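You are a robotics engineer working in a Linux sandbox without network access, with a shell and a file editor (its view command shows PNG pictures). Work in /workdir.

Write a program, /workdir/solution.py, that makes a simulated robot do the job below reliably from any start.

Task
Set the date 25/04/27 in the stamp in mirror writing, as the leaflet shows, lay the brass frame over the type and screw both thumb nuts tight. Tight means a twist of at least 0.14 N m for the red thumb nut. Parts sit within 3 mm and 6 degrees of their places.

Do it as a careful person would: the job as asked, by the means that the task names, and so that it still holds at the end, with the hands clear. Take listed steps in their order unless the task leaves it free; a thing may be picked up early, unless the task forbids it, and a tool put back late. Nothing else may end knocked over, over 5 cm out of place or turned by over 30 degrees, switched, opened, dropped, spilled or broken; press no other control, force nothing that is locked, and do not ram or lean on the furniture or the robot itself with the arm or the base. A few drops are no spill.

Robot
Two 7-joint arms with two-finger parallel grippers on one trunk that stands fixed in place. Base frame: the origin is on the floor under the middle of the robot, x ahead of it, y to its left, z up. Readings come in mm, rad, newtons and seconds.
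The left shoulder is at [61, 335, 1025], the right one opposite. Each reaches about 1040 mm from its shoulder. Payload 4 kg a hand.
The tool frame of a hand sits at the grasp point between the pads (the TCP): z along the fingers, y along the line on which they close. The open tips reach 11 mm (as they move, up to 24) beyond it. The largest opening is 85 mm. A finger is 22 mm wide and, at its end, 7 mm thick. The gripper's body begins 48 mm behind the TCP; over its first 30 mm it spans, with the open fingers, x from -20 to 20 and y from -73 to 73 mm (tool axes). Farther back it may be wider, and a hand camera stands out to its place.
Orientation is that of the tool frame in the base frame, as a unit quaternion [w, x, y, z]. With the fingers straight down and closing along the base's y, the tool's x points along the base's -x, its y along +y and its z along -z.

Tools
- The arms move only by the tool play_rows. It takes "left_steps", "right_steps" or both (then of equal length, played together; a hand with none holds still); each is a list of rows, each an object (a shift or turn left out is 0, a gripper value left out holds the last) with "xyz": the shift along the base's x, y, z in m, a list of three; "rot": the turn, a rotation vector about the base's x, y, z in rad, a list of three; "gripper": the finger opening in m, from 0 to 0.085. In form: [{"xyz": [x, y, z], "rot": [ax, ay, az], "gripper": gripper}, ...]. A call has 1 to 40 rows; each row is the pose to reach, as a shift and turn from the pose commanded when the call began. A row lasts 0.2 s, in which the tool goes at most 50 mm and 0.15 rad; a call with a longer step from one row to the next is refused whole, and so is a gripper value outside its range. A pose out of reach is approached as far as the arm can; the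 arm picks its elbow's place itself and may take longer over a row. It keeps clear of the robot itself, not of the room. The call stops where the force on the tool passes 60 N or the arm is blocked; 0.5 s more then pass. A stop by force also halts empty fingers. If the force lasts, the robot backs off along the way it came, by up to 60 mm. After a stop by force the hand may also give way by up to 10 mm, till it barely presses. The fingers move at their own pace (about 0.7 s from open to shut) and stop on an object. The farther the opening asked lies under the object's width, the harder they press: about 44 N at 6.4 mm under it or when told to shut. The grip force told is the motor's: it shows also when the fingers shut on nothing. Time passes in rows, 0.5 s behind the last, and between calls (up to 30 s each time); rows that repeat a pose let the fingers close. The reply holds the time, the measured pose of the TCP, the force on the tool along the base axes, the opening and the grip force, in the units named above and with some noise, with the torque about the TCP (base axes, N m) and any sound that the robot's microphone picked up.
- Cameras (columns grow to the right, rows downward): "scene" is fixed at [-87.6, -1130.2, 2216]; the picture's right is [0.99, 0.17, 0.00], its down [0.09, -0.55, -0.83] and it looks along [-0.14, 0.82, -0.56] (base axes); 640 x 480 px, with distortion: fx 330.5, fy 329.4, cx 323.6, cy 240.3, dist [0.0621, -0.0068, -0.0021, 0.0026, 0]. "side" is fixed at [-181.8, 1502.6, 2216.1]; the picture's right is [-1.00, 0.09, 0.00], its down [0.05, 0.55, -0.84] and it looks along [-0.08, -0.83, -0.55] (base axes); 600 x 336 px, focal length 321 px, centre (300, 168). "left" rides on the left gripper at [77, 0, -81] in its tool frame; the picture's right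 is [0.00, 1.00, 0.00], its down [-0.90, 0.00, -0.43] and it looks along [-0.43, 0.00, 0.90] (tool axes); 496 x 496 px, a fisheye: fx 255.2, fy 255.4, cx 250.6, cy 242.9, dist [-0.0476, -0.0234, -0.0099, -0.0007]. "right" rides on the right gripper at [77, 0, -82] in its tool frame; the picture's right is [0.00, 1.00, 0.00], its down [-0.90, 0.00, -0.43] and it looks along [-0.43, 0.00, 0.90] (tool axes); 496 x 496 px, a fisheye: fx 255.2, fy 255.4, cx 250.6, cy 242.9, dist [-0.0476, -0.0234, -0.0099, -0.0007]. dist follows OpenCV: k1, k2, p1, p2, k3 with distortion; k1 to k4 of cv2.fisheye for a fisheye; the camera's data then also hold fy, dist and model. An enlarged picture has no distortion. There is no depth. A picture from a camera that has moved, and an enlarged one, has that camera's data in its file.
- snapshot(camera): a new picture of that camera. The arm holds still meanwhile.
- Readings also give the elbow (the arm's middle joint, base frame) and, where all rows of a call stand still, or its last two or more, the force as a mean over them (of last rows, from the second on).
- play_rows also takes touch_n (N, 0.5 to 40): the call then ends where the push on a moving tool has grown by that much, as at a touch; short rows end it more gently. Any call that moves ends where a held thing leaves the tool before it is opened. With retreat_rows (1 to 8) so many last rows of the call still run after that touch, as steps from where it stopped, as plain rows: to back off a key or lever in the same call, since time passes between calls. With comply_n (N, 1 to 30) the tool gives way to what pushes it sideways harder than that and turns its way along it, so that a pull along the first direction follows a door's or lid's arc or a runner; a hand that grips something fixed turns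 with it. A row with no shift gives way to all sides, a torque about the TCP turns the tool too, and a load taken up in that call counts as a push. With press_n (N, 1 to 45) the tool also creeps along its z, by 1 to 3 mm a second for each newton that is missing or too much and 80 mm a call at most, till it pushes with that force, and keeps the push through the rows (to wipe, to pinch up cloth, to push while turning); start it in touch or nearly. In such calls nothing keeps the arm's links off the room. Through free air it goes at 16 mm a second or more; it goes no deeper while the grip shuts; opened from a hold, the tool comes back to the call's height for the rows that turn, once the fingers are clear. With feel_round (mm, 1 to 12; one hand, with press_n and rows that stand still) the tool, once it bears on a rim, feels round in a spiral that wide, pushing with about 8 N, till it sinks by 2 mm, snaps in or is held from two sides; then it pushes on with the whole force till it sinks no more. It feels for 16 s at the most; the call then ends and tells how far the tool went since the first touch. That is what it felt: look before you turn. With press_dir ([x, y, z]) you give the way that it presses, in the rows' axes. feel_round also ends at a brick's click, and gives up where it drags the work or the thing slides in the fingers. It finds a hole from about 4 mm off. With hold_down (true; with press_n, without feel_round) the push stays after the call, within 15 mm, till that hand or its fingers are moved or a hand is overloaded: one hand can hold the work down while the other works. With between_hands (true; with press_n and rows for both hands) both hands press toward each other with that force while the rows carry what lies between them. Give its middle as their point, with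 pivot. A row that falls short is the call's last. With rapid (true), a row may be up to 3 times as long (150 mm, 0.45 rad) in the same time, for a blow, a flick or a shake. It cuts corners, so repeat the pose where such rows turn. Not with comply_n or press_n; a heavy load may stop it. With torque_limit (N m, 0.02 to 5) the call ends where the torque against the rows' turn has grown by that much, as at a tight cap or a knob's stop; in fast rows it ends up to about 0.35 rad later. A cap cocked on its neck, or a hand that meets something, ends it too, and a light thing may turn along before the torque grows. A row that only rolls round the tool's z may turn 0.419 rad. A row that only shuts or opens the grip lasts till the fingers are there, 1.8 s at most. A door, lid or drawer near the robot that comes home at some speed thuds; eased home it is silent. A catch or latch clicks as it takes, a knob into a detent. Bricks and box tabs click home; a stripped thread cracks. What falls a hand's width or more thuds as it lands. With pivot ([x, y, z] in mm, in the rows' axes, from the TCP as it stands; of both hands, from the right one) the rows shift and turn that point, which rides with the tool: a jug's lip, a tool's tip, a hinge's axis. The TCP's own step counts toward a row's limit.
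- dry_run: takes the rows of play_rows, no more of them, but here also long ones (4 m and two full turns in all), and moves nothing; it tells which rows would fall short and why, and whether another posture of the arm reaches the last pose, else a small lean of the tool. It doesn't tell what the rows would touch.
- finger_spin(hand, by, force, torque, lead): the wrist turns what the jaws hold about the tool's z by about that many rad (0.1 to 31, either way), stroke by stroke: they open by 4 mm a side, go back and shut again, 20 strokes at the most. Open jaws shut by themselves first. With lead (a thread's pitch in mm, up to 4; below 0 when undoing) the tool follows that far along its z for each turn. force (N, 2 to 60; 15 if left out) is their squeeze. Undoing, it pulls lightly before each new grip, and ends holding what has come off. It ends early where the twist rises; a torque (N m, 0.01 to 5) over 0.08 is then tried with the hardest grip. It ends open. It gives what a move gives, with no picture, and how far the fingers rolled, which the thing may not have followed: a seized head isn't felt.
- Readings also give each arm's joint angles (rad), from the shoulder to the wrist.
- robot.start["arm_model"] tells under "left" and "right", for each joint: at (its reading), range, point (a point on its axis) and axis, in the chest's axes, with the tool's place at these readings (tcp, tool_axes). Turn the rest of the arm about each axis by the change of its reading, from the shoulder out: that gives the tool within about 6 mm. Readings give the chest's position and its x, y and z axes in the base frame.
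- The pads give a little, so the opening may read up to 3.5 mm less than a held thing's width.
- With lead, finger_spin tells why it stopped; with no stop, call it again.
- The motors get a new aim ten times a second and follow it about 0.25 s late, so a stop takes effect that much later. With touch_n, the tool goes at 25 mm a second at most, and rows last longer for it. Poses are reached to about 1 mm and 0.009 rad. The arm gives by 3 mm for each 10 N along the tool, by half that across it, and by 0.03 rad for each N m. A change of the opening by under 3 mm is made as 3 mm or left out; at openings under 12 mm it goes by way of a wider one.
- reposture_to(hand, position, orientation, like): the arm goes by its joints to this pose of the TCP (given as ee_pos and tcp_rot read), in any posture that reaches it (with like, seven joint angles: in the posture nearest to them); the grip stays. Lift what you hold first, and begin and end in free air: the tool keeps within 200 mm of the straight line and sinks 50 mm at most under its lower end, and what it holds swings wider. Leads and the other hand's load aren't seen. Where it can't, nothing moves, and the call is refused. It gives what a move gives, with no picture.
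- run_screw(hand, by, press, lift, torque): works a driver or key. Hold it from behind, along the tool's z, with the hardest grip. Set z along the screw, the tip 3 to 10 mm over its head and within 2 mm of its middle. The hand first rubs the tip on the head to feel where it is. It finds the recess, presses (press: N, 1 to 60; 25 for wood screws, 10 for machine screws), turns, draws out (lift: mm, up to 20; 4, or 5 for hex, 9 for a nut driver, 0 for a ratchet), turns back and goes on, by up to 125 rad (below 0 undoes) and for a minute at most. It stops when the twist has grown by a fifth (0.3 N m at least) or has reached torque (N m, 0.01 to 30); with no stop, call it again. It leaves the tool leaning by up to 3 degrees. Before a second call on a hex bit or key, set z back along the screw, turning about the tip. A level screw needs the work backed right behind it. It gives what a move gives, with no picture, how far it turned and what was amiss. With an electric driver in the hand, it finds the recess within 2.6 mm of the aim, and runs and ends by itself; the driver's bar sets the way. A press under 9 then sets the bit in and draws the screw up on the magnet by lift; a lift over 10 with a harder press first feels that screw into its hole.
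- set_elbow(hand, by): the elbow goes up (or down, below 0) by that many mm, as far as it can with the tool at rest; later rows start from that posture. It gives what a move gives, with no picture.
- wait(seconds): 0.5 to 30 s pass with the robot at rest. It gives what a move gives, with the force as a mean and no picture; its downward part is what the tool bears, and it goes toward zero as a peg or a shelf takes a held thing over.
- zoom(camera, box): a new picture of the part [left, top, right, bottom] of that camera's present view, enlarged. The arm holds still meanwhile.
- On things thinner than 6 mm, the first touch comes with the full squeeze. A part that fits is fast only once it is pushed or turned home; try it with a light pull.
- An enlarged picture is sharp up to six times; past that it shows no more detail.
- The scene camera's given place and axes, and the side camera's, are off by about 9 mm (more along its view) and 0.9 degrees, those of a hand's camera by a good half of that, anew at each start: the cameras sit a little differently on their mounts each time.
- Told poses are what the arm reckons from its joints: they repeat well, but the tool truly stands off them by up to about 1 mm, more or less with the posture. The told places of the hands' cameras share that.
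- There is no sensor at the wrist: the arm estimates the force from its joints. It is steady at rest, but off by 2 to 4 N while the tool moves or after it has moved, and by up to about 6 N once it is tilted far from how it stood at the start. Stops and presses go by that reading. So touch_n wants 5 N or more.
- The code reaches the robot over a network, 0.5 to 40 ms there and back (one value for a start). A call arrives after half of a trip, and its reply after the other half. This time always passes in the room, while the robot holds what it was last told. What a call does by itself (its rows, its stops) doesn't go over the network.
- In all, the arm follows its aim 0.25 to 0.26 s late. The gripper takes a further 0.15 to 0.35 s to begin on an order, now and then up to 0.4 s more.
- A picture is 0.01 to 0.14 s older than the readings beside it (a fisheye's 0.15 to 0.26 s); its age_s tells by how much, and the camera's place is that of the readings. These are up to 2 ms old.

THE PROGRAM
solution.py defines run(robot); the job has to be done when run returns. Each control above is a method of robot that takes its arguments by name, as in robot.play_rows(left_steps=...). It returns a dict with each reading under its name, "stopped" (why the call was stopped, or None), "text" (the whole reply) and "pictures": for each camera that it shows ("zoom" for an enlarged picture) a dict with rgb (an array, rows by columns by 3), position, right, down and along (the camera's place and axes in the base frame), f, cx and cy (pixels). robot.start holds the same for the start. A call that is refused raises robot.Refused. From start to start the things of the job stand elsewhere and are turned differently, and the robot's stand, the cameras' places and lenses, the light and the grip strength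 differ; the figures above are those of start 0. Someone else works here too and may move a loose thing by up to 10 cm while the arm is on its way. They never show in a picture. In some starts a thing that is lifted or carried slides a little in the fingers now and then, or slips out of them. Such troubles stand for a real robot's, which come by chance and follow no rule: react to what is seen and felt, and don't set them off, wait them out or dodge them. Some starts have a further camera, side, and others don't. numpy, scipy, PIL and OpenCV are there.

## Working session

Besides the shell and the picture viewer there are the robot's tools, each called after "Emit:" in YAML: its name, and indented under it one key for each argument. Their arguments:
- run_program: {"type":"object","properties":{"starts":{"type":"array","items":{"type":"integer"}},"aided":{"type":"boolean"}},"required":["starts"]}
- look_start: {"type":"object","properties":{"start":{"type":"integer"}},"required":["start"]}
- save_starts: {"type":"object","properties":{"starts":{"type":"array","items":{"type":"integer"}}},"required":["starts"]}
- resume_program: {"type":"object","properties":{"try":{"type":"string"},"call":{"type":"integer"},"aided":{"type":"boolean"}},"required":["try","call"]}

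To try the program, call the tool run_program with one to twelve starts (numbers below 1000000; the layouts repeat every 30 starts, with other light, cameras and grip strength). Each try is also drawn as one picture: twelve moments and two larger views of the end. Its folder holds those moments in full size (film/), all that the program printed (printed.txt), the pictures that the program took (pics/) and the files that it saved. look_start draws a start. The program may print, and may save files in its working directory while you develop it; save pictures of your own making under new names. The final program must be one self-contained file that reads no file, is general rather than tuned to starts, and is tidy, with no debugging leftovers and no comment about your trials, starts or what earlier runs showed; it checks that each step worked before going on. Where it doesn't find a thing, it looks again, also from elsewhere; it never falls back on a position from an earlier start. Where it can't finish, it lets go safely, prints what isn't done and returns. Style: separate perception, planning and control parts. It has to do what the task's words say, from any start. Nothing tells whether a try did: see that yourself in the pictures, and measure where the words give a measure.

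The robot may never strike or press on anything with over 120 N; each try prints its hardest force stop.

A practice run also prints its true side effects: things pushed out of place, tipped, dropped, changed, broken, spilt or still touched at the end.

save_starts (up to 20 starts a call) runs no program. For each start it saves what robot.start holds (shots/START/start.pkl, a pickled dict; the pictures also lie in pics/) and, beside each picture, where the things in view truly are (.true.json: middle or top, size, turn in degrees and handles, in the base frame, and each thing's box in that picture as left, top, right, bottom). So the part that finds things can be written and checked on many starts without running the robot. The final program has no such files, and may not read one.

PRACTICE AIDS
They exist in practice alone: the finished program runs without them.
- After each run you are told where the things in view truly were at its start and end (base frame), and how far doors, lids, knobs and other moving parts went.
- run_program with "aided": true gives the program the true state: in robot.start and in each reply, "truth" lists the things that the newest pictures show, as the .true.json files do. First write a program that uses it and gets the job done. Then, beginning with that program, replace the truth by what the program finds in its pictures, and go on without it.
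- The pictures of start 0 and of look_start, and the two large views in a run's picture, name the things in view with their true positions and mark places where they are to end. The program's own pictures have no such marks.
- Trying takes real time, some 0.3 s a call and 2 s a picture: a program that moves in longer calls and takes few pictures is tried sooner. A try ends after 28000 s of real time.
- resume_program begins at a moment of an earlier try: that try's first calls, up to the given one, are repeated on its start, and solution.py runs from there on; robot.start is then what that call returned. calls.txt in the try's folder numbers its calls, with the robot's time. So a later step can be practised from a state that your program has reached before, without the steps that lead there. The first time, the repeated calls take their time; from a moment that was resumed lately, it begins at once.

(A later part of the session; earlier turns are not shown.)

```bash
cd /workdir && cat src/e_plan.py src/f_control.py
```

```text
# ======================================================================================
# Planning
# ======================================================================================

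WRIST_TO_TCP = 309.5
ARM_REACH = 728.0         # shoulder to wrist, a little short of the stretched arm
HAND_BOXES = [((-21, -73, -85), (21, 73, -42)), ((-45, -45, -220), (45, 45, -56)),      # body and wrist
              ((35, -25, -130), (105, 25, -62))]                                        # camera
TRAVEL_HEIGHT = 115.0     # of the TCP over the table; whatever is carried then clears everything
GRIP_LIFT = 30.0          # this much of the way to and from a grip is straight up and down
ROWS_PER_CALL, TURN_PER_ROW = 40, 0.14
NUT_OPENING, STROKE_OPENING, STROKE_ANGLE = 33.0, 27.0, 0.62


def shoulder_of(start, side):
    point = start["arm_model"][side]["point"]
    return np.array([point[0][0], point[0][1], point[1][2]]) + start["chest position"]


def told_camera(picture):
    axes = np.array([picture["right"], picture["down"], picture["along"]], float).T
    return make_pose(picture["position"], Rotation.from_matrix(axes).as_matrix())


def zoom_box(lens, camera, points):
    pixels = project(lens, camera, points)
    middle = (pixels.min(axis=0) + pixels.max(axis=0)) / 2
    half = np.maximum(np.ptp(pixels, axis=0) / 2, 30)
    size = np.array(lens["rgb"].shape[1::-1])
    return [int(value) for value in np.r_[np.clip(middle - half, 0, size - 20), np.clip(middle + half, 20, size)]]


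def tool_pose(position, yaw, lean=(0.0, 0.0, 0.0)):
    """Fingers down, the camera looking along `yaw`, then turned by the rotation vector `lean`."""
    return make_pose(position, turn(lean) @ turn(UP * yaw) @ FINGERS_DOWN)


def yaw_and_lean(tool):
    axis = np.cross(-UP, tool[:3, 2])
    lean = axis * np.arctan2(np.linalg.norm(axis), -tool[2, 2]) / max(np.linalg.norm(axis), 1e-9)
    return yaw_of(turn(-lean) @ tool[:3, :3] @ FINGERS_DOWN), lean


def bearing(shoulder, position):
    return np.arctan2(position[1] - shoulder[1], position[0] - shoulder[0])


def winding_for(shoulder, position, yaw):
    """About how far the last joint is from the middle of its range with the tool at this yaw."""
    return wrap(yaw - bearing(shoulder, position) - np.pi)


def plan_leg(shoulder, here, there, winding, pace):
    """Poses along a straight line; the tool turns the way round that the last joint allows."""
    (yaw, lean), (end_yaw, end_lean) = yaw_and_lean(here), yaw_and_lean(there)
    start, end = here[:3, 3], there[:3, 3]
    winding += wrap(winding_for(shoulder, start, yaw) - winding)
    swing = wrap(bearing(shoulder, end) - bearing(shoulder, start))
    spin = wrap(end_yaw - yaw)
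    if abs(winding + spin - swing) > max(np.pi, abs(winding) + 0.2):
        spin -= 2 * np.pi * np.sign(winding + spin - swing)
    count = int(np.ceil(max(np.linalg.norm(end - start) / pace,
                            (abs(spin) + np.linalg.norm(end_lean - lean)) / TURN_PER_ROW, 1)))
    poses = [tool_pose(start + (end - start) * share, yaw + spin * share, lean + (end_lean - lean) * share)
             for share in np.arange(1, count + 1) / count]
    return poses, winding + spin - swing


def split_path(start, poses):
    """Cuts a path into calls whose rows are few enough and turn less than half a turn."""
    parts = [[]]
    for pose in poses:
        if len(parts[-1]) == ROWS_PER_CALL or np.linalg.norm(difference(start, pose)[3:]) > 2.9:
            start = parts[-1][-1]
            parts.append([])
        parts[-1].append(pose)
    return parts


def overreach(shoulder, tool):
    """By how much the wrist would lie beyond the arm's reach with the tool at this pose."""
    return np.linalg.norm(tool[:3, 3] - WRIST_TO_TCP * tool[:3, 2] - shoulder) - ARM_REACH


def within_reach(shoulder, tool, spare=12.0):
    """The pose, drawn toward the shoulder as far as the arm needs."""
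    back = -2.0 * heading(bearing(shoulder, tool[:3, 3]))
    for _ in range(200):
        if overreach(shoulder, tool) <= -spare:
            break
        tool = shifted(tool, back)
    return tool


def box_distance(pose, half, points):
    """How far points lie outside a rectangle on the table; below 0 inside it."""
    beyond = np.abs(transform(np.linalg.inv(pose), points)[..., :2]) - half
    return np.linalg.norm(beyond.clip(0), axis=-1) + beyond.max(axis=-1).clip(None, 0)


def parking_path(shoulder, tool, mat):
    """Draws the idle hand in, then swings it outward until it is well clear of the mat."""
    start, yaw, path = bearing(shoulder, tool[:3, 3]), yaw_and_lean(tool)[0], []
    for swing in np.sign(shoulder[1]) * np.arange(0.0, 1.7, 0.2):
        position = shoulder + 300 * heading(start + swing) + 50 * UP
        path.append(tool_pose(position, yaw + swing))
        if box_distance(mat, MAT_HALF, position) > 370:
            break
    return path


def survey_poses(shoulder, mat, count):
    """Three places to look from; each further survey takes others."""
    aside, back = [(0, -60), (50, 0), (-50, -110)][count % 3]
    return [within_reach(shoulder, tool_pose(transform(mat, [x + aside, back, 210]), yaw_of(mat)))
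            for x in (-150, 40, 230)]


def way_up(shoulder, tool, height):
    """Straight up to this height; at the edge of the arm's reach the last part draws in."""
    if tool[2, 3] > height - 3:
        return []
    top = within_reach(shoulder, at_height(tool, height), 3.0)
    return [top] if distance(top, tool) < 1 else [at_height(tool, min(height, tool[2, 3] + GRIP_LIFT)), top]


def travel_path(shoulder, here, there, height):
    """Up to the travel height, across, and down again."""
    if distance(here, there) < 6 and np.linalg.norm(difference(here, there)[3:]) < 0.15:
        return [there]
    return [*way_up(shoulder, here, height), *way_up(shoulder, there, height)[::-1], there]


def finger_pose(tips, yaw, width, lean=(0.0, 0.0, 0.0)):
    """The tool's pose that brings the finger tips to this point when they are `width` apart."""
    return tool_pose(tips, yaw, lean) @ make_pose(-tip_length(width) * UP)


def reachable_grip(shoulder, tips, yaw, width, rise=0.0):
    """A grip from above that leans outward no more than the reach needs; `rise` keeps a leaning finger up."""
    outward = -heading(bearing(shoulder, tips) + np.pi / 2)
    for lean in np.arange(0.0, 0.5, 0.02):
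        grip = finger_pose(tips + rise * lean * UP, yaw, width, lean * outward)
        if overreach(shoulder, shifted(grip, GRIP_LIFT * UP)) < -3:
            return grip
    raise Trouble("a part is out of reach")


def centred(held):
    """A part's pose in the hand once the flat pads have squared it up between them."""
    pitch = np.arctan2(held[0, 2], -held[2, 2])
    return make_pose(held[:3, 3] * [1, 0, 1], turn([0, -pitch, 0]) @ FINGERS_DOWN)


def hand_gap(tool, opening, points):
    """The least distance between these points and the gripper with its camera."""
    local = transform(np.linalg.inv(tool), points)
    return min(np.maximum(np.array(low) - local, local - high).max(axis=1).min()
               for low, high in finger_boxes(opening) + HAND_BOXES)


def grid_points(pose, half, step):
    axes = [np.linspace(-extent, extent, int(2 * extent / step) + 2) for extent in half]
    return transform(pose, np.stack(np.meshgrid(*axes, [0.0]), axis=-1).reshape(-1, 3))


def stroke_pose(stud, yaw, angle, press=0.0):
    """Finger tips round a nut, set off away from the types so that they can swing. `stud` has x outward."""
    tips = stud[:3, 3] + 4.0 * heading(yaw_of(stud) + angle) + (NUT_SEAT - 6.5 - press) * UP
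    return finger_pose(tips, yaw + angle, 2 * NUT_RADIUS)


class Bench:
    """Where the things on the table are, and where that leaves room."""

    def __init__(self, mat, shoulder):
        self.mat, self.shoulder = mat, shoulder
        self.holder = self.rack = self.frame = self.rest = None
        self.nuts = []          # the loose ones
        self.types = []         # (character, pose) of the loose ones

    @property
    def table(self):
        return self.mat[2, 3]

    def stud(self, end):
        """The foot of the stud at this end of the holder, with x pointing outward."""
        return self.holder @ level_pose([end * STUD_X, 0, 0], 0.0 if end > 0 else np.pi)

    def blocks(self, without=()):
        """Each thing as blocks: (pose of the top face, half sizes)."""
        things = [(self.holder, HOLDER_HEIGHT, HOLDER_HALF), (self.holder, HOLDER_HEIGHT + THREAD_START, (100, 11)),
                  (self.rack, RACK_FLOOR + 4, RACK_HALF), (self.rack, RACK_FLOOR + TYPE_HEIGHT, (102, 37)),
                  (self.frame, REST_HEIGHT + FRAME_THICKNESS, FRAME_HALF), (self.rest, REST_HEIGHT, REST_HALF),
                  *((nut, NUT_HEIGHT, (NUT_RADIUS, NUT_RADIUS)) for nut in self.nuts)]
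        return [(at_height(pose, self.table + height), half) for pose, height, half in things
                if pose is not None and not any(pose is other for other in without)]

    def obstacles(self, without=()):
        """Points on top of the things, and on the sloping stands of the leaflets behind the mat."""
        x, z = np.meshgrid(np.arange(-300.0, 560.0, 12.0), np.arange(0.0, 270.0, 12.0))
        stands = np.stack([x, MAT_HALF[1] - 10 + z * np.where(x < 110, 0.5, 0.2), z], axis=-1).reshape(-1, 3)
        return np.vstack([transform(self.mat, stands),
                          *(grid_points(pose, half, 5.0) for pose, half in self.blocks(without))])

    def room(self, points, without=()):
        """How far each point is from the nearest thing or edge of the working area."""
        area = self.mat @ make_pose([BESIDE_MAT / 4, -10, 0]), (MAT_HALF[0] + BESIDE_MAT / 4, MAT_HALF[1] - 5)
        return np.min([-box_distance(*area, points),
                       *(box_distance(pose, half, points) for pose, half in self.blocks(without))], axis=0)

    def spare(self, places, yaw):
        """For a holder at each of these places: the margin by which an upright hand reaches both studs.

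        Nearness to the leaflets counts like a lack of reach.
        """
        ends = np.array([places + side * (STUD_X + 4) * heading(yaw) for side in (-1, 1)])
        wrists = ends * [1, 1, 0] + (self.table + 100 + WRIST_TO_TCP) * UP
        return np.minimum(ARM_REACH - np.linalg.norm(wrists - self.shoulder, axis=-1),
                          MAT_HALF[1] - 30 - transform(np.linalg.inv(self.mat), ends)[..., 1]).min(axis=0)

    def holder_workable(self):
        return self.spare(self.holder[:3, 3], yaw_of(self.holder)) > 0

    def holder_spot(self):
        """The best workable place near the holder, and the nuts that lie in the way of it."""
        grid, options = grid_points(at_height(self.mat, self.holder[2, 3]), MAT_HALF, 4.0), []
        for spin in np.arange(-1.5, 1.55, 0.1):
            yaw = yaw_of(self.holder) + spin
            places = grid[self.spare(grid, yaw) > 2]
            places = places[self.room(places, [self.holder, *self.nuts]) > HOLDER_HALF[1] + 5]
            if abs(wrap(yaw - yaw_of(self.mat))) > 1.35 or not len(places):
                continue
            rim = places[:, None] + grid_points(level_pose([0, 0, 0], yaw), HOLDER_HALF, 15.0)
            room = self.room(rim, [self.holder, *self.nuts]).min(axis=1)
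            if self.frame is not None:      # the fingers need room to take the frame by its middle
                room = np.minimum(room, box_distance(self.frame, (20, 36), rim).min(axis=1))
            in_way = [box_distance(level_pose(nut[:3, 3], yaw), HOLDER_HALF, places) < NUT_RADIUS + 12
                      for nut in self.nuts]
            cost = (np.linalg.norm(places - self.holder[:3, 3], axis=1) + 120 * abs(spin) + 90 * sum(in_way)
                    + 20 * (10 - self.spare(places, yaw)).clip(0) + 20 * (16 - room).clip(0))
            best = np.where(room > 6, cost, np.inf).argmin()
            if room[best] > 6:
                options.append((cost[best], level_pose(places[best], yaw),
                                [nut for nut, hit in zip(self.nuts, in_way) if hit[best]]))
        if not options:
            raise Trouble("there is no free place for the holder within reach")
        return min(options, key=lambda option: option[0])[1:]

    def lift_between(self, start, end):
        """How high the holder must be carried from one pose to the other."""
        way = difference(start, end)
        swept = np.vstack([grid_points(start @ nudge(share * way), HOLDER_HALF, 11.0)
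                           for share in np.linspace(0, 1, 12)])
        return 12 + max([0.0] + [pose[2, 3] - self.table for pose, half in self.blocks([self.holder])
                                 if box_distance(pose, half, swept).min() < 6])

    def nut_grip(self, nut, upright=False):
        """The grip on a nut that leaves most room round the hand. Leaning keeps the pads upright."""
        obstacles, options = self.obstacles([nut]), []
        for lean in (0.0,) if upright else (0.0, 0.1, -0.1, 0.2, -0.2, 0.3, -0.3, 0.4, -0.4, 0.5, -0.5):
            for yaw in yaw_of(self.mat) + np.arange(0, 2 * np.pi, np.pi / 12):
                tips = nut[:3, 3] + (7 * abs(lean) - 9) * UP
                grip = finger_pose(tips, yaw, 2 * NUT_RADIUS, lean * heading(yaw + np.pi / 2))
                winding = abs(winding_for(self.shoulder, tips, yaw))
                if winding < 2.4 and overreach(self.shoulder, shifted(grip, GRIP_LIFT * UP)) < -4:
                    gap = min(hand_gap(shifted(grip, lift * UP), NUT_OPENING, obstacles) for lift in (0, 60))
                    options.append((min(gap, 7) - 3 * abs(lean) - 0.3 * winding, gap, grip))
        _, gap, grip = max(options, key=lambda option: option[0], default=(0, -1, None))
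        return grip if gap > 0 else None

    def free_shift(self, thing, grip, opening, radius, keep_free=()):
        """The shortest shift that sets a gripped thing down within easy reach, with room round it and the hand."""
        spots = grid_points(self.mat, MAT_HALF, 10.0)
        room = np.min([self.room(spots, [thing]), *(box_distance(*area, spots) for area in keep_free)], axis=0)
        beyond = np.linalg.norm((spots - self.shoulder)[:, :2], axis=1) - ARM_REACH + 25
        shifts = (spots - thing[:3, 3]) * [1, 1, 0]
        cost = np.linalg.norm(shifts, axis=1) + 30 * ((radius + 25 - room).clip(0) + beyond.clip(0))
        obstacles = self.obstacles([thing])
        return max(shifts[np.argsort(cost)[:60]],
                   key=lambda shift: min(5.0, hand_gap(shifted(grip, shift), opening, obstacles)))

    def stroke_yaw(self, end):
        """The tool's yaw for a nut: along the row, with the camera on the side that has room."""
        obstacles, stud = self.obstacles([self.holder]), self.stud(end)

        def merit(yaw):
            gap = min(hand_gap(stroke_pose(stud, yaw, angle), STROKE_OPENING, obstacles)
                      for angle in (-STROKE_ANGLE, STROKE_ANGLE))
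            return min(gap, 15) - 30 * max(0.0, abs(winding_for(self.shoulder, stud[:3, 3], yaw)) - 2.0)

        return max((yaw_of(stud) + np.pi, yaw_of(stud)), key=merit)


# ======================================================================================
# Control: one arm, its fingers and its camera
# ======================================================================================

class Arm:
    def __init__(self, robot, side):
        self.robot, self.side = robot, side
        self.reading = robot.start
        self.lens = robot.start["pictures"][side]
        self.shoulder = shoulder_of(robot.start, side)
        self.mount = np.linalg.inv(self.tool) @ told_camera(self.lens)
        self.told_mount = self.mount
        self.aim = self.tool

    # ---- readings

    def read(self, name):
        return self.reading[f"{self.side}_{name}"]

    @property
    def tool(self):
        w, x, y, z = self.read("tcp_rot")
        return make_pose(self.read("ee_pos"), Rotation.from_quat([x, y, z, w]).as_matrix())

    @property
    def opening(self):
        return self.read("gripper_width")

    @property
    def winding(self):
        """How far the last joint has turned the tool from the middle of its range, about the upward axis."""
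        return self.read("joint angles")[6] * (1 if self.side == "right" else -1)

    # ---- pictures

    def view_of(self, picture):
        rotation = told_camera(picture)[:3, :3] @ self.told_mount[:3, :3].T
        tool = make_pose(self.tool[:3, 3], rotation)
        return View(picture, tool @ self.mount, tool, self.opening)

    def calibrate(self):
        """Measures how the camera sits on the hand; tells whether that worked."""
        self.mount = self.told_mount
        views = [self.zoom(transform(self.tool, box_corners((-22, side * 30, -36), (22, side * 60, 22))))
                 for side in (-1, 1)]
        fit = fit_fingers(views)
        if fit.quality > 0.8:
            self.mount = np.linalg.inv(fit.pose) @ views[0].camera
        return fit.quality > 0.8

    def snapshot(self):
        return self.view_of(self.robot.snapshot(camera=self.side)["pictures"][self.side])

    def zoom(self, points):
        """An enlarged picture that shows these points."""
        box = zoom_box(self.lens, self.tool @ self.mount, np.array(points))
        return self.view_of(self.robot.zoom(camera=self.side, box=box)["pictures"]["zoom"])

    # ---- motion

    def play(self, poses, fingers=None, **options):
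        """Plays the poses as one call's rows and tells why the arm stopped early, or None.

        Rows count from the commanded pose, which `aim` keeps track of. `fingers` maps rows to openings.
        """
        start = self.aim
        rows = [{"xyz": ((pose[:3, 3] - start[:3, 3]) / 1000).tolist(),
                 "rot": turn_vector(pose[:3, :3] @ start[:3, :3].T).tolist()} for pose in poses]
        for row, opening in (fingers or {}).items():
            rows[row]["gripper"] = float(opening) / 1000
        self.reading = self.robot.play_rows(**{f"{self.side}_steps": rows}, **options)
        stopped = self.reading["stopped"]
        if not stopped:
            self.aim = poses[-1]
        elif "row's line" in self.reading["text"]:
            way = poses[-1][:3, 3] - start[:3, 3]
            self.aim = shifted(start, way * ((self.tool - start)[:3, 3] @ way) / (way @ way))
        else:
            self.aim = self.tool
        return stopped

    def follow(self, waypoints, opening=None, pace=40.0, rest=2, **options):
        """Goes straight from waypoint to waypoint and rests at the last, so that pictures are true."""
        here, winding, poses = self.aim, self.winding, []
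        for there in waypoints:
            leg, winding = plan_leg(self.shoulder, here, there, winding, pace)
            poses += leg + [there]
            here = there
        for part in split_path(self.aim, poses[:-1] + [here] * rest):
            stopped = self.play(part, None if opening is None else {0: opening}, **options)
            if stopped:
                return stopped
            opening = None
        return None

    def move(self, *waypoints, **options):
        """A move through free air; where it ends shows how well the commanded pose is known."""
        for _ in range(3):
            stopped = self.follow(waypoints, **options)
            if stopped:
                raise Trouble(f"the arm was stopped: {stopped}")
            error = difference(self.aim, self.tool)
            if np.linalg.norm(error[:3]) < 2.5 and np.linalg.norm(error[3:]) < 0.025:
                self.aim = self.aim @ nudge(0.15 * error)
                return
            self.aim, waypoints = self.tool, waypoints[-1:]
        raise Trouble("the arm did not get to its goal")

    def lower(self, goal, beyond, force=5.0, pace=1.5):
        """Sinks straight down on this pose and a little beyond; tells how high over it the tool stopped."""
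        waypoints = [at_height(goal, self.aim[2, 3] - 1), shifted(goal, -beyond * UP)]
        self.follow(waypoints, pace=pace, rest=0, touch_n=force)
        return self.tool[2, 3] - goal[2, 3]

    def set_fingers(self, opening):
        self.play([self.aim], {0: opening})
```

```bash
cd /workdir && cat src/g_job.py src/z_devtap.py
```

```text
# ======================================================================================
# The job's steps
# ======================================================================================

# Searches as (ranges, freedom): for a part that should not have moved, and for one that may have.
STAMP_NEAR = ([2, 2, 0, 0, 0, 0], [2, 2, 0.3, 0, 0, 0.004])
STAMP_FAR = ([9, 9, 0, 0, 0, 0.06], [5, 5, 0.3, 0, 0, 0.05])
# Sideways offsets for renewed tries at a fit, in the holder's axes.
PROBES = [(0, 0), (0, 0), (0.5, 0), (-0.5, 0), (0, 0.5), (0, -0.5), (1, 0), (-1, 0)]


class Kind:
    """How one kind of part is held, and how it may slide between the fingers."""

    def __init__(self, name, outline, height, radius, widths, opening, near=None, far=None):
        self.name, self.outline, self.height, self.radius = name, outline, height, radius
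        self.widths, self.opening, self.near, self.far = widths, opening, near, far


A_TYPE = Kind("type", TYPE, TYPE_HEIGHT, 14.0, (14.5, 18.5), 26.0,
              ([2, 0, 0, 0, 0, 0], [2, 0.2, 0.3, 0.002, 0.005, 0.003]),
              ([7, 0, 6, 0, 0.25, 0], [4, 0.2, 4, 0.002, 0.2, 0.003]))
A_FRAME = Kind("frame", FRAME, FRAME_THICKNESS, FRAME_HALF[0], (33.0, 38.0), 46.0,
               ([2, 1, 0, 0, 0, 0.01], [2, 0.5, 0.5, 0.01, 0.02, 0.01]),
               ([8, 0, 5, 0, 0.12, 0], [5, 0.5, 3, 0.03, 0.1, 0.01]))
A_NUT = Kind("nut", NUT, NUT_HEIGHT, NUT_RADIUS, (17.0, 22.5), 28.0,
             ([2, 0, 0, 0, 0, 0], [2, 0.3, 0.3, 0, 0, 0]),
             ([6, 0, 5, 0, 0.3, 0], [4, 0.3, 3, 0, 0.2, 0]))
A_HOLDER = Kind("holder", stamp_outline(), HOLDER_HEIGHT, HOLDER_HALF[0], (34.0, 50.0), 50.0)


class Job:
    def __init__(self, robot):
        self.robot = robot
        self.arm = self.bench = None
        self.load = self.held = None        # the kind of part in the hand, and its pose there
        self.surveys = 0
        self.types_set, self.frame_laid, self.nuts_on, self.tight = 0, False, [], False

    # ---- the whole job

    def do(self):
        self.take_position()
        self.attempt(self.bring_holder_near)
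        for index in range(len(DATE)):
            self.attempt(self.set_type, index)
        self.attempt(self.lay_frame)
        for end in (1, -1):
            self.attempt(self.put_nut_on, end)
            self.attempt(self.run_nut_down, end)
        self.attempt(self.tighten)

    def attempt(self, step, *arguments, tries=5):
        for count in range(tries):
            try:
                if count or not self.surveys:
                    self.look_round()
                return step(*arguments)
            except (Trouble, self.robot.Refused) as trouble:
                print(f"{step.__name__}: {trouble}")
        raise Trouble(f"gave up after {tries} tries")

    def undone(self):
        steps = [(self.types_set == len(DATE), f"setting the characters {DATE[self.types_set:]}"),
                 (self.frame_laid, "laying the frame"), (len(self.nuts_on) == 2, "putting on both nuts"),
                 (self.tight, "tightening the nuts")]
        return [name for done, name in steps if not done]

    def withdraw(self):
        """Sets down what is still in the hand and takes the hand clear."""
        if self.load and self.holds():
            self.set_aside()
        self.go(survey_poses(self.arm.shoulder, self.bench.mat, 0)[1])

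    # ---- moving and handling

    def go(self, goal, opening=None):
        arm = self.arm
        arm.move(*travel_path(arm.shoulder, arm.aim, goal, self.bench.table + TRAVEL_HEIGHT), opening=opening)

    def go_look(self, pose, back, height, opening=None):
        tool = tool_pose(transform(pose, [back, 0, height]), yaw_of(pose))
        self.go(within_reach(self.arm.shoulder, tool), None if self.load else opening)

    def holds(self):
        return self.load.widths[0] < self.arm.opening < self.load.widths[1]

    def grasp(self, kind, grip, part):
        self.arm.move(grip, pace=5.0, rest=1, touch_n=14.0)
        self.arm.set_fingers(0.0)
        self.load, self.held = kind, centred(np.linalg.inv(self.arm.tool) @ part)
        if not self.holds():
            width = self.arm.opening
            self.release()
            raise Trouble(f"the fingers shut to {width} mm instead of on the {kind.name}")

    def release(self):
        self.arm.set_fingers(max(self.load.opening, self.arm.opening + 6))
        self.load = self.held = None

    def tool_for(self, part):
        return part @ np.linalg.inv(self.held)

    def set_aside(self, keep_free=()):
        """Puts the load down on the nearest free place of the table, and tells its pose there."""
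        arm, bench = self.arm, self.bench
        part = arm.tool @ self.held
        part = at_height(level_pose(part[:3, 3], yaw_of(part)), bench.table + self.load.height)
        part = shifted(part, bench.free_shift(part, self.tool_for(part), self.load.opening, self.load.radius, keep_free))
        goal = self.tool_for(part)
        self.go(shifted(goal, GRIP_LIFT * UP))
        arm.move(shifted(goal, 5 * UP), pace=5.0, rest=0, touch_n=12.0)
        arm.lower(goal, 3.0)
        self.release()
        return part

    # ---- finding the things

    def take_position(self):
        """Finds the mat, parks the arm that is farther from it and calibrates the other's camera."""
        arms = [Arm(self.robot, side) for side in ("left", "right")]
        views = [arm.view_of(arm.lens) for arm in arms]
        for spin in (0.7, -1.4, None):
            mat = find_mat(views)
            if mat is not None:
                break
            if spin is None:
                raise Trouble("the mat is not to be seen")
            for arm in arms:
                arm.move(tool_pose(arm.aim[:3, 3], yaw_and_lean(arm.aim)[0] + spin))
                views.append(arm.snapshot())
        arm, idle = sorted(arms, key=lambda arm: np.linalg.norm(arm.shoulder - mat[:3, 3]))
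        self.arm, self.bench = arm, Bench(mat, arm.shoulder)
        idle.move(*parking_path(idle.shoulder, idle.tool, mat))
        for pose in survey_poses(arm.shoulder, mat, 0):
            self.go(pose)
            if arm.calibrate():
                return
        raise Trouble("the hand's camera does not show the fingers clearly")

    def stamp(self):
        return stamp_outline(self.types_set, self.frame_laid, self.nuts_on)

    def look_round(self):
        """Looks over the whole table and finds every part anew."""
        arm, bench, views = self.arm, self.bench, []
        if self.load and not self.holds():
            self.load = self.held = None
        for pose in survey_poses(arm.shoulder, bench.mat, self.surveys):
            self.go(pose, None if self.load else FULL_OPENING)
            views.append(arm.snapshot())
        self.surveys += 1
        survey = Survey(views, bench.mat)
        self.find_holder(survey.frames(HOLDER_HEIGHT + FRAME_SEAT) if self.frame_laid else survey.holders())
        bench.rack, bench.types = next(iter(survey.racks()), None), []
        bench.nuts = survey.nuts([(bench.holder, [((-104, -22, -HOLDER_HEIGHT), (104, 22, THREAD_START))])])
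        if not self.frame_laid and self.load is not A_FRAME:
            bench.frame = bench.rest = next(iter(survey.frames()), None)

    def find_holder(self, guesses):
        bench = self.bench
        for guess in guesses:
            guess = at_height(guess, bench.table + HOLDER_HEIGHT)
            if self.look_at_holder(guess if bench.holder is None else facing(guess, yaw_of(bench.holder))):
                return
        raise Trouble("the holder is not to be seen")

    def look_at_holder(self, guess):
        """Measures the holder from above; the first time this also gives the table's height."""
        bench = self.bench
        self.go_look(guess, 0, 85, FULL_OPENING)
        view = self.arm.zoom(transform(guess, box_corners((-116, -32, 0), (116, 32, 20))))
        ranges, freedom = STAMP_FAR
        fit = measure(view, self.stamp(), guess, ranges, freedom)
        fit = measure(view, self.stamp(), fit.pose, np.divide(ranges, 4), [5, 5, 0.3 if self.types_set else 3, 0, 0, 0.05])
        if fit.good:
            bench.holder = fit.pose
            bench.mat = at_height(bench.mat, fit.pose[2, 3] - HOLDER_HEIGHT)
        return fit.good

    def track_stamp(self, view):
        solids = [(view.tool @ self.held, self.load.outline.boxes)] if self.load else []
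        fit = track(view, self.stamp(), self.bench.holder, STAMP_NEAR, STAMP_FAR, solids)
        if not fit.good:
            raise Trouble("the holder is no longer where it was")
        self.bench.holder = fit.pose

    def track_load(self, view):
        if not self.holds():
            raise Trouble(f"the {self.load.name} is no longer in the hand")
        fit = track(view, self.load.outline, view.tool @ self.held, self.load.near, self.load.far)
        if not fit.good:
            raise Trouble(f"the {self.load.name} does not sit in the hand as it did")
        self.held = np.linalg.inv(view.tool) @ fit.pose

    # ---- making the holder workable

    def bring_holder_near(self):
        arm, bench = self.arm, self.bench
        while not bench.holder_workable():
            spot, in_way = bench.holder_spot()
            for nut in in_way:
                self.shift_nut(nut, [(spot, HOLDER_HALF)])
            if in_way and not self.look_at_holder(bench.holder):
                raise Trouble("the holder is no longer where it was")
            self.carry_holder(spot)
            if not self.look_at_holder(spot):
                raise Trouble("the holder is not where it was set down")

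    def carry_holder(self, spot):
        arm, bench = self.arm, self.bench
        grip = reachable_grip(arm.shoulder, bench.holder[:3, 3] - 22 * UP, yaw_of(bench.holder), 44.0, rise=22.0)
        self.go(shifted(grip, GRIP_LIFT * UP), 66.0)
        self.track_stamp(arm.zoom(transform(bench.holder, box_corners((-110, -28, 0), (20, 28, 20)))))
        lift = bench.lift_between(bench.holder, spot) * UP
        self.grasp(A_HOLDER, grip, bench.holder)
        goal = finger_pose(spot[:3, 3] - 22 * UP, yaw_of(spot), 44.0)
        try:
            arm.move(within_reach(arm.shoulder, shifted(grip, lift), 0.0), shifted(goal, lift), pace=10.0)
        finally:
            arm.lower(at_height(arm.aim, goal[2, 3]), 6.0, force=10.0, pace=2.5)
            self.release()

    # ---- seating a part on the stamp

    def align(self, seat, lift, shown):
        """Holds the load over its seat and measures both in one picture of the box `shown`."""
        self.go(self.tool_for(shifted(self.bench.holder @ seat, lift * UP)))
        view = self.arm.zoom(transform(self.bench.holder @ seat, box_corners(*shown)))
        self.track_load(view)
        self.track_stamp(view)
        return view

    # ---- the types

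    def set_type(self, index):
        if self.load is not A_TYPE:
            self.pick_type(DATE[index])
        self.insert_type(type_seat(index))
        self.check_type(index)
        self.types_set = index + 1

    def read_rack(self):
        bench = self.bench
        if bench.rack is None:
            raise Trouble("the rack is not to be seen")
        faces = at_height(bench.rack, bench.table + RACK_FLOOR + TYPE_HEIGHT)
        self.go_look(faces, 50, 130, FULL_OPENING)
        views = [self.arm.zoom(transform(faces, box_corners((side * 125, -60, 0), (side * -10, 60, 0))))
                 for side in (-1, 1)]
        bench.types = read_types(views, faces, RACK_HALF)

    def pick_type(self, character):
        arm, bench = self.arm, self.bench
        if not bench.types:
            self.read_rack()
        guess = next((pose for name, pose in bench.types if name == character), None)
        if guess is None:
            raise Trouble(f"no type '{character}' is to be seen")
        self.go(shifted(self.type_grip(guess), 22 * UP), 30.0)
        view = arm.zoom(transform(guess, box_corners((-16, -20, -TYPE_HEIGHT), (16, 20, 0))))
        fit = measure(view, TYPE, guess, [4, 4, 0, 0, 0, 0.1], [3, 3, 0.3, 0, 0, 0.1])
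        if not fit.good or not shows_character(view, fit.pose, character):
            raise Trouble(f"the type '{character}' is no longer where it was")
        bench.types = [(name, pose) for name, pose in bench.types if pose is not guess]
        self.grasp(A_TYPE, self.type_grip(fit.pose), fit.pose)

    def type_grip(self, pose):
        return reachable_grip(self.arm.shoulder, transform(pose, [-2.5, 0, -14]), yaw_of(pose), 2 * STEM_HALF[1])

    def insert_type(self, seat):
        arm = self.arm
        self.align(seat, TYPE_HEIGHT + 6, ((-50, -24, -FACE_SEAT), (14, 24, TYPE_HEIGHT + 6)))
        for probe in PROBES:
            self.align(seat, POCKET_DEPTH + 7, ((-45, -22, -FACE_SEAT), (8, 22, POCKET_DEPTH + 7)))
            goal = self.tool_for(self.bench.holder @ seat @ make_pose([*probe, 0]))
            if arm.lower(goal, 2.0) < POCKET_DEPTH - 5:
                return self.release()
        raise Trouble("the type does not go into its pocket")

    def check_type(self, index):
        arm, holder, seat = self.arm, self.bench.holder, type_seat(index)
        self.go(shifted(arm.aim, 35 * UP))
        view = arm.zoom(transform(holder @ seat, box_corners((-40, -22, -FACE_SEAT), (14, 22, 0))))
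        if not shows_character(view, holder @ seat, DATE[index]):
            raise Trouble("the type does not sit in its pocket")

    # ---- the frame

    def lay_frame(self):
        if self.load is not A_FRAME:
            self.pick_frame()
        arm, seat = self.arm, make_pose(FRAME_SEAT * UP)
        clear = FACE_SEAT - FRAME_SEAT + FRAME_THICKNESS
        self.align(seat, clear + 16, ((-112, -26, -FRAME_SEAT), (30, 26, clear + 16)))
        for probe in PROBES:
            self.align(seat, clear + 4, ((-108, -24, 0), (30, 24, clear + 4)))
            if arm.lower(self.tool_for(self.bench.holder @ seat @ make_pose([*probe, 0])), 1.0) < 4:
                break
        else:
            raise Trouble("the frame does not go over the types")
        self.release()
        self.frame_laid = True
        if not self.look_at_holder(self.bench.holder):
            self.frame_laid = False
            raise Trouble("the frame does not lie on the types")

    def pick_frame(self):
        arm, bench = self.arm, self.bench
        if bench.frame is None:
            raise Trouble("the frame is not to be seen")
        self.go(shifted(self.frame_grip(bench.frame), 45 * UP), 45.0)
        view = arm.zoom(transform(bench.frame, box_corners((-116, -28, 0), (60, 28, 0))))
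        fit = measure(view, FRAME, bench.frame, [9, 5, 0, 0, 0, 0.05], [5, 5, 1, 0, 0, 0.05])
        if not fit.good:
            raise Trouble("the frame is no longer where it was")
        self.grasp(A_FRAME, self.frame_grip(fit.pose), fit.pose)
        bench.frame, bench.rest = None, fit.pose

    def frame_grip(self, pose):
        return reachable_grip(self.arm.shoulder, pose[:3, 3] - 7 * UP, yaw_of(pose), 2 * FRAME_HALF[1])

    # ---- the nuts

    def pick_nut(self, guess, grip):
        arm, bench = self.arm, self.bench
        if grip is None:
            raise Trouble("there is no room to take the nut")
        self.go(shifted(grip, 25 * UP), NUT_OPENING)
        nut = level_pose(guess[:3, 3], yaw_and_lean(grip)[0])
        view = arm.zoom(transform(nut, box_corners((-22, -22, -NUT_HEIGHT), (22, 22, 0))))
        fit = measure(view, NUT, nut, [7, 7, 0, 0, 0, 0], [5, 5, 0.3, 0, 0, 0])
        if not fit.good:
            raise Trouble("the nut is no longer where it was")
        self.grasp(A_NUT, shifted(grip, (fit.pose - nut)[:3, 3]), fit.pose)
        bench.nuts = [other for other in bench.nuts if other is not guess]

    def shift_nut(self, nut, keep_free=()):
        """Moves a nut to a free place within easy reach."""
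        bench = self.bench
        self.pick_nut(nut, bench.nut_grip(nut))
        bench.nuts.append(self.set_aside(keep_free))
        return bench.nuts[-1]

    def put_nut_on(self, end):
        arm, bench = self.arm, self.bench
        if self.load is not A_NUT:
            if not bench.nuts:
                raise Trouble("no loose nut is to be seen")
            nut = min(bench.nuts, key=lambda nut: distance(nut, bench.stud(end)))
            if bench.nut_grip(nut, upright=True) is None:
                nut = self.shift_nut(nut)
            self.pick_nut(nut, bench.nut_grip(nut, upright=True))
        seat = nut_seat(end, THREAD_START) @ level_pose([0, 0, 0], bench.stroke_yaw(end) - yaw_of(bench.holder))
        for probe in PROBES:
            view = self.align(seat, 22, ((-45, -24, FRAME_SEAT - THREAD_START), (12, 24, 22)))
            stud = measure(view, STUD, bench.stud(end), [1, 1, 0, 0, 0, 0], [0.6, 0.6, 0, 0, 0, 0])
            goal = self.tool_for(bench.holder @ seat @ make_pose([*probe, 0]))
            goal = shifted(goal, (stud.pose - bench.stud(end))[:3, 3] * stud.good)
            arm.move(shifted(goal, 8 * UP), pace=5.0, rest=0, touch_n=12.0)
            if arm.lower(goal, 3.0, pace=1.0) < 2:
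                self.release()
                self.nuts_on.append(end)
                return
        raise Trouble("the nut does not go onto its stud")

    def nut_gap(self, end, yaw):
        """Opens the fingers round a nut and measures how far it stands over the frame."""
        arm, bench = self.arm, self.bench
        self.go(shifted(stroke_pose(bench.stud(end), yaw, 0.0), 18 * UP), STROKE_OPENING)
        seat = nut_seat(end) @ level_pose([0, 0, 0], yaw - yaw_of(bench.holder))
        view = arm.zoom(transform(bench.holder @ seat, box_corners((-50, -24, -NUT_HEIGHT), (22, 24, 6))))
        self.track_stamp(view)
        fit = measure(view, NUT, shifted(bench.holder @ seat, 3 * UP), [1, 1, 4, 0, 0, 0], [0.5, 0.5, 4, 0, 0, 0])
        if not fit.good:
            raise Trouble("the nut is not on its stud")
        arm.move(stroke_pose(bench.stud(end), yaw, 0.0), pace=5.0, rest=1, touch_n=14.0)
        return fit.pose[2, 3] - bench.holder[2, 3] - NUT_SEAT

    def stroke(self, end, yaw, way=1, press=2.0, limit=0.28, rows=9):
        """Takes the nut at one end of the swing and turns it; tells how far, and whether the twist stopped it."""
        arm, stud = self.arm, self.bench.stud(end)
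        now, start = wrap(yaw_and_lean(arm.aim)[0] - yaw), way * STROKE_ANGLE
        back = np.linspace(now, start, int(abs(start - now) / TURN_PER_ROW) + 2)
        poses = [stroke_pose(stud, yaw, angle) for angle in [*back, start, start]]
        stopped = arm.play(poses, {-1: 0.0})
        if stopped or not A_NUT.widths[0] < arm.opening < A_NUT.widths[1]:
            arm.set_fingers(STROKE_OPENING)
            raise Trouble("the fingers did not get hold of the nut")
        stopped = arm.play([stroke_pose(stud, yaw, angle, press) for angle in np.linspace(start, -start, rows + 1)],
                           torque_limit=limit)
        turned = abs(wrap(yaw_and_lean(arm.tool)[0] - yaw) - start)
        arm.set_fingers(STROKE_OPENING)
        return turned, stopped is not None

    def run_nut_down(self, end):
        """Runs a nut down to just over the frame; a lone tight nut would tip the frame."""
        yaw, per_stroke = self.bench.stroke_yaw(end), THREAD_PITCH * STROKE_ANGLE / np.pi
        for _ in range(7):
            strokes = int((self.nut_gap(end, yaw) - 1.0) / per_stroke)
            if strokes < 2:
                return
            for _ in range(min(strokes, 12)):
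                if self.stroke(end, yaw)[1]:
                    break
        raise Trouble("the nut does not run down its thread")

    def screw_home(self, end):
        """Turns a nut until the twist stops it; tells how far it went."""
        yaw, total = self.bench.stroke_yaw(end), 0.0
        self.nut_gap(end, yaw)
        for _ in range(20):
            turned, stopped = self.stroke(end, yaw, press=3.5, rows=14)
            total += turned
            if stopped:
                return total
        raise Trouble("the nut does not get tight")

    def tighten(self):
        self.screw_home(-1)
        self.stroke(-1, self.bench.stroke_yaw(-1), way=-1, limit=2.0)
        for end in (1, -1, 1, -1):
            self.screw_home(end)
        self.look_at_holder(self.bench.holder)
        self.tight = True


def run(robot):
    job = Job(robot)
    try:
        job.do()
    except (Trouble, robot.Refused) as trouble:
        print(f"Stopped: {trouble}. Not done: {', '.join(job.undone())}.")
    try:
        if job.bench:
            job.withdraw()
    except (Trouble, robot.Refused) as trouble:
        print(f"The hand could not be taken clear: {trouble}")


class Tap:
    """development only: logs every call and pickles the replies"""
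    def __init__(s, robot):
        s.r=robot; s.start=robot.start; s.Refused=robot.Refused; s.log=[('start',{},robot.start)]
    def __getattr__(s, name):
        f=getattr(s.r,name)
        def call(**k):
            o=f(**k); s.log.append((name,k,o))
            side='left' if 'left_steps' in k else 'right' if 'right_steps' in k else k.get('hand',getattr(s,'side','left'))
            s.side=side
            if name not in('zoom','snapshot','dry_run'):
                extra=[l for l in o['text'].split('\n') if not l.startswith(('time_s','left_','right_','chest','left joints allow','right joints allow'))]
                LOG(f"  #{len(s.log)-1} t={o['time_s']} {name} {({a:(len(b) if 'steps' in a else b) for a,b in k.items()})} p={o[side+'_ee_pos']} F={o[side+'_wrist_force']} T={o[side+'_ft_torque']} w={o[side+'_gripper_width']} g={o[side+'_gripper_force']} j={np.round(o[side+'_joint angles'],2).tolist()} {' '.join(extra)}")
            else: LOG(f"  #{len(s.log)-1} {name} {k if name!='dry_run' else o['text']}")
            return o
        return call
def show(p): return np.r_[p[:3,3],np.degrees(Rotation.from_matrix(p[:3,:3]).as_euler('xyz'))].round(2)
LINES=[];FITS=[]
def LOG(*a): LINES.append(' '.join(map(str,a)))
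_print=print
def print(*a): LOG('!!',*a);_print(f'#{len(TAP.log)-1}',*a)
def _wrap(cls,name):
    f=getattr(cls,name)
    def g(self,*a,**k):
        LOG('>',name,[x for x in a if isinstance(x,(int,float,str))])
        o=f(self,*a,**k)
        if isinstance(o,(int,float,tuple,np.floating,np.bool_)): LOG('<',name,o)
        return o
    g.__name__=name;setattr(cls,name,g)
for _n in [n for n in vars(Job) if callable(getattr(Job,n)) and n not in('__init__','go','go_look','holds','tool_for','stamp','attempt','type_grip','frame_grip','track_load','track_stamp','grasp','release')]: _wrap(Job,_n)
import copy
STATES=[]
def _keep(name):
    f=getattr(Job,name)
    def g(self,*a,**k):
        if self.arm is not None:
            A={k:v for k,v in self.arm.__dict__.items() if k not in('robot','reading','lens')}
            J={k:(v.name if isinstance(v,Kind) else v) for k,v in self.__dict__.items() if k not in('robot','arm','bench')}
            STATES.append(copy.deepcopy((len(TAP.log)-1,name,[x for x in a if isinstance(x,(int,str))],A,self.bench.__dict__,J)))
        return f(self,*a,**k)
    g.__name__=name;setattr(Job,name,g)
for _n in('look_round','set_type','lay_frame','put_nut_on','run_nut_down','tighten','bring_holder_near'): _keep(_n)
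_wrap(Arm,'lower');_wrap(Arm,'calibrate')
_measure=measure
def measure(view,outline,guess,ranges,freedom,solids=()):
    f=_measure(view,outline,guess,ranges,freedom,solids)
    n=next((k for k in('TYPE','FACE','FRAME','NUT','STUD') if globals()[k] is outline),'STAMP')
    FITS.append((len(TAP.log)-1,n,view.camera,view.tool,view.opening,outline.__dict__,guess,f.pose,ranges,freedom,solids))
    LOG(f'    fit{len(FITS)-1}',n,show(f.pose),'d',show(np.linalg.inv(guess)@f.pose),f'q={f.quality:.2f} n={f.count}')
    return f
_read_face=read_face
def read_face(top,pixel,yaws):
    r=_read_face(top,pixel,yaws)
    if len(yaws)==1: LOG('    face',r[1],round(r[0],2),show(np.linalg.inv(top.pose)@r[2])[:2])
    return r
_run=run
def run(robot):
    import pickle,traceback
    global TAP
    np.set_printoptions(suppress=True,linewidth=200,precision=2)
    TAP=Tap(robot)
    try: globals().get('RESUME',_run)(TAP)
    except Exception: print(traceback.format_exc()[-900:])
    finally:
        pickle.dump(TAP.log,open('log.pkl','wb'));pickle.dump(STATES,open('states.pkl','wb'));pickle.dump(FITS,open('fits.pkl','wb'));open('log.txt','w').write('\n'.join(LINES))
```

```bash
cd /workdir && ls runs | tail -30; cat ctx.sh fv.py cache.py mkresume.py exp/tw1.py t13.py
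```

```text
008_start11
009_start11
010_start30
010_start31
010_start33
010_start36
010_start39
010_start42
010_start44
010_start45
010_start47
010_start50
010_start53
010_start57
011_start60
011_start69
011_start71
012_start62
012_start63
012_start64
012_start66
012_start68
012_start70
012_start72
012_start74
012_start75
012_start76
012_start77
012_start79
013_start70
#!/bin/bash
# ctx.sh run before after [nth]
grep -B$2 -A$3 -m${4:-1} '^!!' runs/$1/log.txt | sed -e 's/ j=\[[^]]*\]//' -e "s/play_rows //" -e "s/'camera': //" -e 's/the commanded pose is now the measured one//' | cut -c1-230
from dev import *
def loadfits(run):
    L=pickle.load(open(f'runs/{run}/log.pkl','rb'));F=pickle.load(open(f'runs/{run}/fits.pkl','rb'));return L,F
def getfit(L,F,i):
    idx,n,cam,tool,op,od,guess,pose,ranges,freedom,solids=F[i]
    while L[idx][0] not in('zoom','snapshot'): idx-=1
    nm,k,o=L[idx];pic=o['pictures']['zoom' if nm=='zoom' else k['camera']]
    v=View(pic,cam,tool,op);ol=Outline();ol.__dict__.update(od)
    return v,n,ol,guess,pose,ranges,freedom,solids
if __name__=='__main__':
    ims=[]
    for a in sys.argv[1:]:
        run,ids=a.split(':');L,F=loadfits(run)
        for i in ids.split(','):
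            v,n,ol,guess,pose,ranges,freedom,solids=getfit(L,F,int(i))
            sc=min(2,640/max(v.rgb.shape[:2]))
            im=overlay(v,[(ol,pose,*solids)],sc);cv2.putText(im,f'{run[4:]} {i} {n}',(3,14),0,.45,(255,255,0),1);ims.append(im)
    sheet(ims,cols=min(3,len(ims)))
# keeps the fitted pictures of a run (as png-compressed) plus the context, for offline work
from fv import *
import os,gc,re
def build(run):
    L,F=loadfits(run);txt=open(f'runs/{run}/log.txt').read().split('\n');ctx={};stack=[];strokes={1:0,-1:0};end=0;step=''
    for l in txt:
        if l.startswith('> '):
            w=l.split()[1]
            if w in('nut_gap','put_nut_on','stroke'): end=int(re.search(r'\[(-?1)',l)[1])
            if w not in('stamp',): step=w
        m=re.match(r'< stroke \(np.float64\((.*?)\)',l)
        if m: strokes[end]+=float(m[1])/2/np.pi
        m=re.match(r'\s+fit(\d+)',l)
        if m: ctx[int(m[1])]=(step,end,strokes.get(end))
    out=[];prev=None
    for i in range(len(F)):
        v,n,ol,guess,pose,ranges,freedom,solids=getfit(L,F,i)
        if F[i][0]!=prev:
            lens={k:x for k,x in v.lens.items() if k!='rgb'}
            out.append(dict(run=run,call=F[i][0],png=cv2.imencode('.png',v.rgb)[1],lens=lens,cam=v.camera,tool=v.tool,op=v.opening,ctx=ctx[i],fits=[]));prev=F[i][0]
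        out[-1]['fits'].append(dict(i=i,n=n,guess=guess,pose=pose,solids=solids,npts=len(ol.points)))
    pickle.dump(out,open(f'cache/{run}.pkl','wb'))
def recs(pat,step=None):
    for f in sorted(glob.glob(f'cache/{pat}*.pkl')):
        for r in pickle.load(open(f,'rb')):
            if step is None or r['ctx'][0] in step: yield r
def vw(r): return View({**r['lens'],'rgb':cv2.imdecode(r['png'],1)},r['cam'],r['tool'],r['op'])
def first(r,n): return next((f for f in r['fits'] if f['n']==n),None)
if __name__=='__main__':
    os.makedirs('cache',exist_ok=True)
    for run in sorted(os.listdir('runs')):
        if run[:3] in sys.argv[1:]: build(run);gc.collect()
# mkresume.py run call codefile : solution.py = src + tap + restored job + experiment(job)
from fv import *
import os,base64,subprocess
run,call,code=sys.argv[1],int(sys.argv[2]),sys.argv[3]
L,F=loadfits(run)
if os.path.exists(f'runs/{run}/states.pkl'):
    S=[s for s in pickle.load(open(f'runs/{run}/states.pkl','rb')) if s[0]==call][0];_,_,_,A,B,J=S
else:
    class R: start=L[0][2]
    side=[k['camera'] for n,k,o in L if n=='zoom'][0];arm=Arm(R,side);f=[f for f in F if f[0]<=call and f[1]=='STAMP'][-1]
    arm.mount=np.linalg.inv(f[3])@f[2];arm.reading=[o for n,k,o in L[:call+1] if n=='play_rows'][-1];arm.aim=arm.tool
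    A={k:v for k,v in arm.__dict__.items() if k not in('robot','reading','lens')}
    mat=find_mat([Arm(R,s).view_of(R.start['pictures'][s]) for s in('left','right')])
    b=Bench(at_height(mat,f[7][2,3]-HOLDER_HEIGHT),arm.shoulder);b.holder=f[7];B=b.__dict__
    J=dict(surveys=1,types_set=8,frame_laid=True,nuts_on=[1,-1])
lens={k:v for k,v in L[0][2]['pictures'][A['side']].items() if k!='rgb'}
blob=base64.b64encode(pickle.dumps((A,B,J,lens))).decode()
subprocess.run('./build.sh')
open('solution.py','a').write(f'''
def RESUME(robot):
    import pickle,base64
    A,B,J,lens=pickle.loads(base64.b64decode("{blob}"))
    job=Job(robot);job.__dict__.update(J);job.load={{k.name:k for k in (A_TYPE,A_NUT,A_FRAME,A_HOLDER)}}.get(job.load)
    job.arm=Arm.__new__(Arm);job.arm.__dict__.update(A,robot=robot,reading=robot.start,lens=dict(lens,rgb=np.zeros((496,496,3),np.uint8)))
    job.bench=Bench(B['mat'],B['shoulder']);job.bench.__dict__.update(B)
    if job.arm.side+'_ee_pos' not in robot.start: job.arm.reading=robot.wait(seconds=0.5)
    experiment(job)
'''+open(code).read())
def twist(job,end,yaw,swing,press):
    arm,stud=job.arm,job.bench.stud(end)
    now,start=wrap(yaw_and_lean(arm.aim)[0]-yaw),swing/2
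    back=np.linspace(now,start,int(abs(start-now)/TURN_PER_ROW)+2)
    arm.play([stroke_pose(stud,yaw,a) for a in [*back,start,start]],{-1:0.0})
    w=arm.opening
    st=arm.play([stroke_pose(stud,yaw,start,press*s) for s in (.5,1,1)]+[stroke_pose(stud,yaw,a,press) for a in np.linspace(start,-start,int(swing/.1)+2)],torque_limit=1.0)
    T0,F0,z=arm.read('ft_torque')[2],arm.read('wrist_force'),arm.tool[2,3]-arm.aim[2,3];w2=arm.opening
    arm.play([stroke_pose(stud,yaw,wrap(yaw_and_lean(arm.aim)[0]-yaw),0)]*2)
    T1,F1=arm.read('ft_torque')[2],arm.read('wrist_force')
    arm.set_fingers(STROKE_OPENING);T2,F2=arm.read('ft_torque')[2],arm.read('wrist_force')
    print(f'end {end} sw {swing} w {w} {w2} dz {z:.1f} Fz {F0[2]-F2[2]:.1f} T {T0} {T1} {T2} held {T0-T2:.2f} {T1-T2:.2f} {st or ""}', 'HEARD' if 'heard' in arm.reading['text'] else '')
    return T1-T2
def experiment(job):
    b=job.bench
    def gap(end):
        g=job.nut_gap(end,b.stroke_yaw(end));print('gap',end,round(g,2),show(b.holder)[[0,1,2,5]])
    gap(1)
    for end,lim,n in((-1,.15,14),(1,.15,10),(-1,.3,6),(1,.3,6)):
        gap(end)
        for i in range(n):
            h=twist(job,end,b.stroke_yaw(end),1.2 if lim<.2 else .6,9.0)
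            if i%3==2 or h>.1: gap(end)
            if h>lim: break
    gap(-1)
from cache import *
TIP=Outline();TIP.circle((0,0,0),2.0,40,BRIGHT)
k=TIP.points[:,0]>1.0
for n in("points","tangents","inward","colours","walls"): setattr(TIP,n,getattr(TIP,n)[k])
RING=Outline();RING.circle((0,0,0),5.2,24,(0,1,0));RING.circle((0,0,0),3.27,18,DARK)
res={}
for r in recs('012',['nut_gap']):
    f=first(r,'NUT')
    if not f: continue
    v=vw(r)
    n=measure(v,RING,f['pose'],[1,1,0,0,0,0],[2,2,0.0,0,0,0])
    g=shifted(n.pose,-3.5*UP)
    t=measure(v,TIP,g,[0,0,2.5,0,0,0],[0,0,3,0,0,0])
    d=n.pose[2,3]-t.pose[2,3]
    res.setdefault((r['run'][-2:],r['ctx'][1]),[]).append(f"{r['ctx'][2]:.1f}:{d+r['ctx'][2]:.2f}({n.quality:.1f},{t.quality:.1f})" if r['ctx'][2]>2.5 else f"[{n.quality:.1f},{t.quality:.1f}]")
for k,v in res.items(): print(k,' '.join(v))
```

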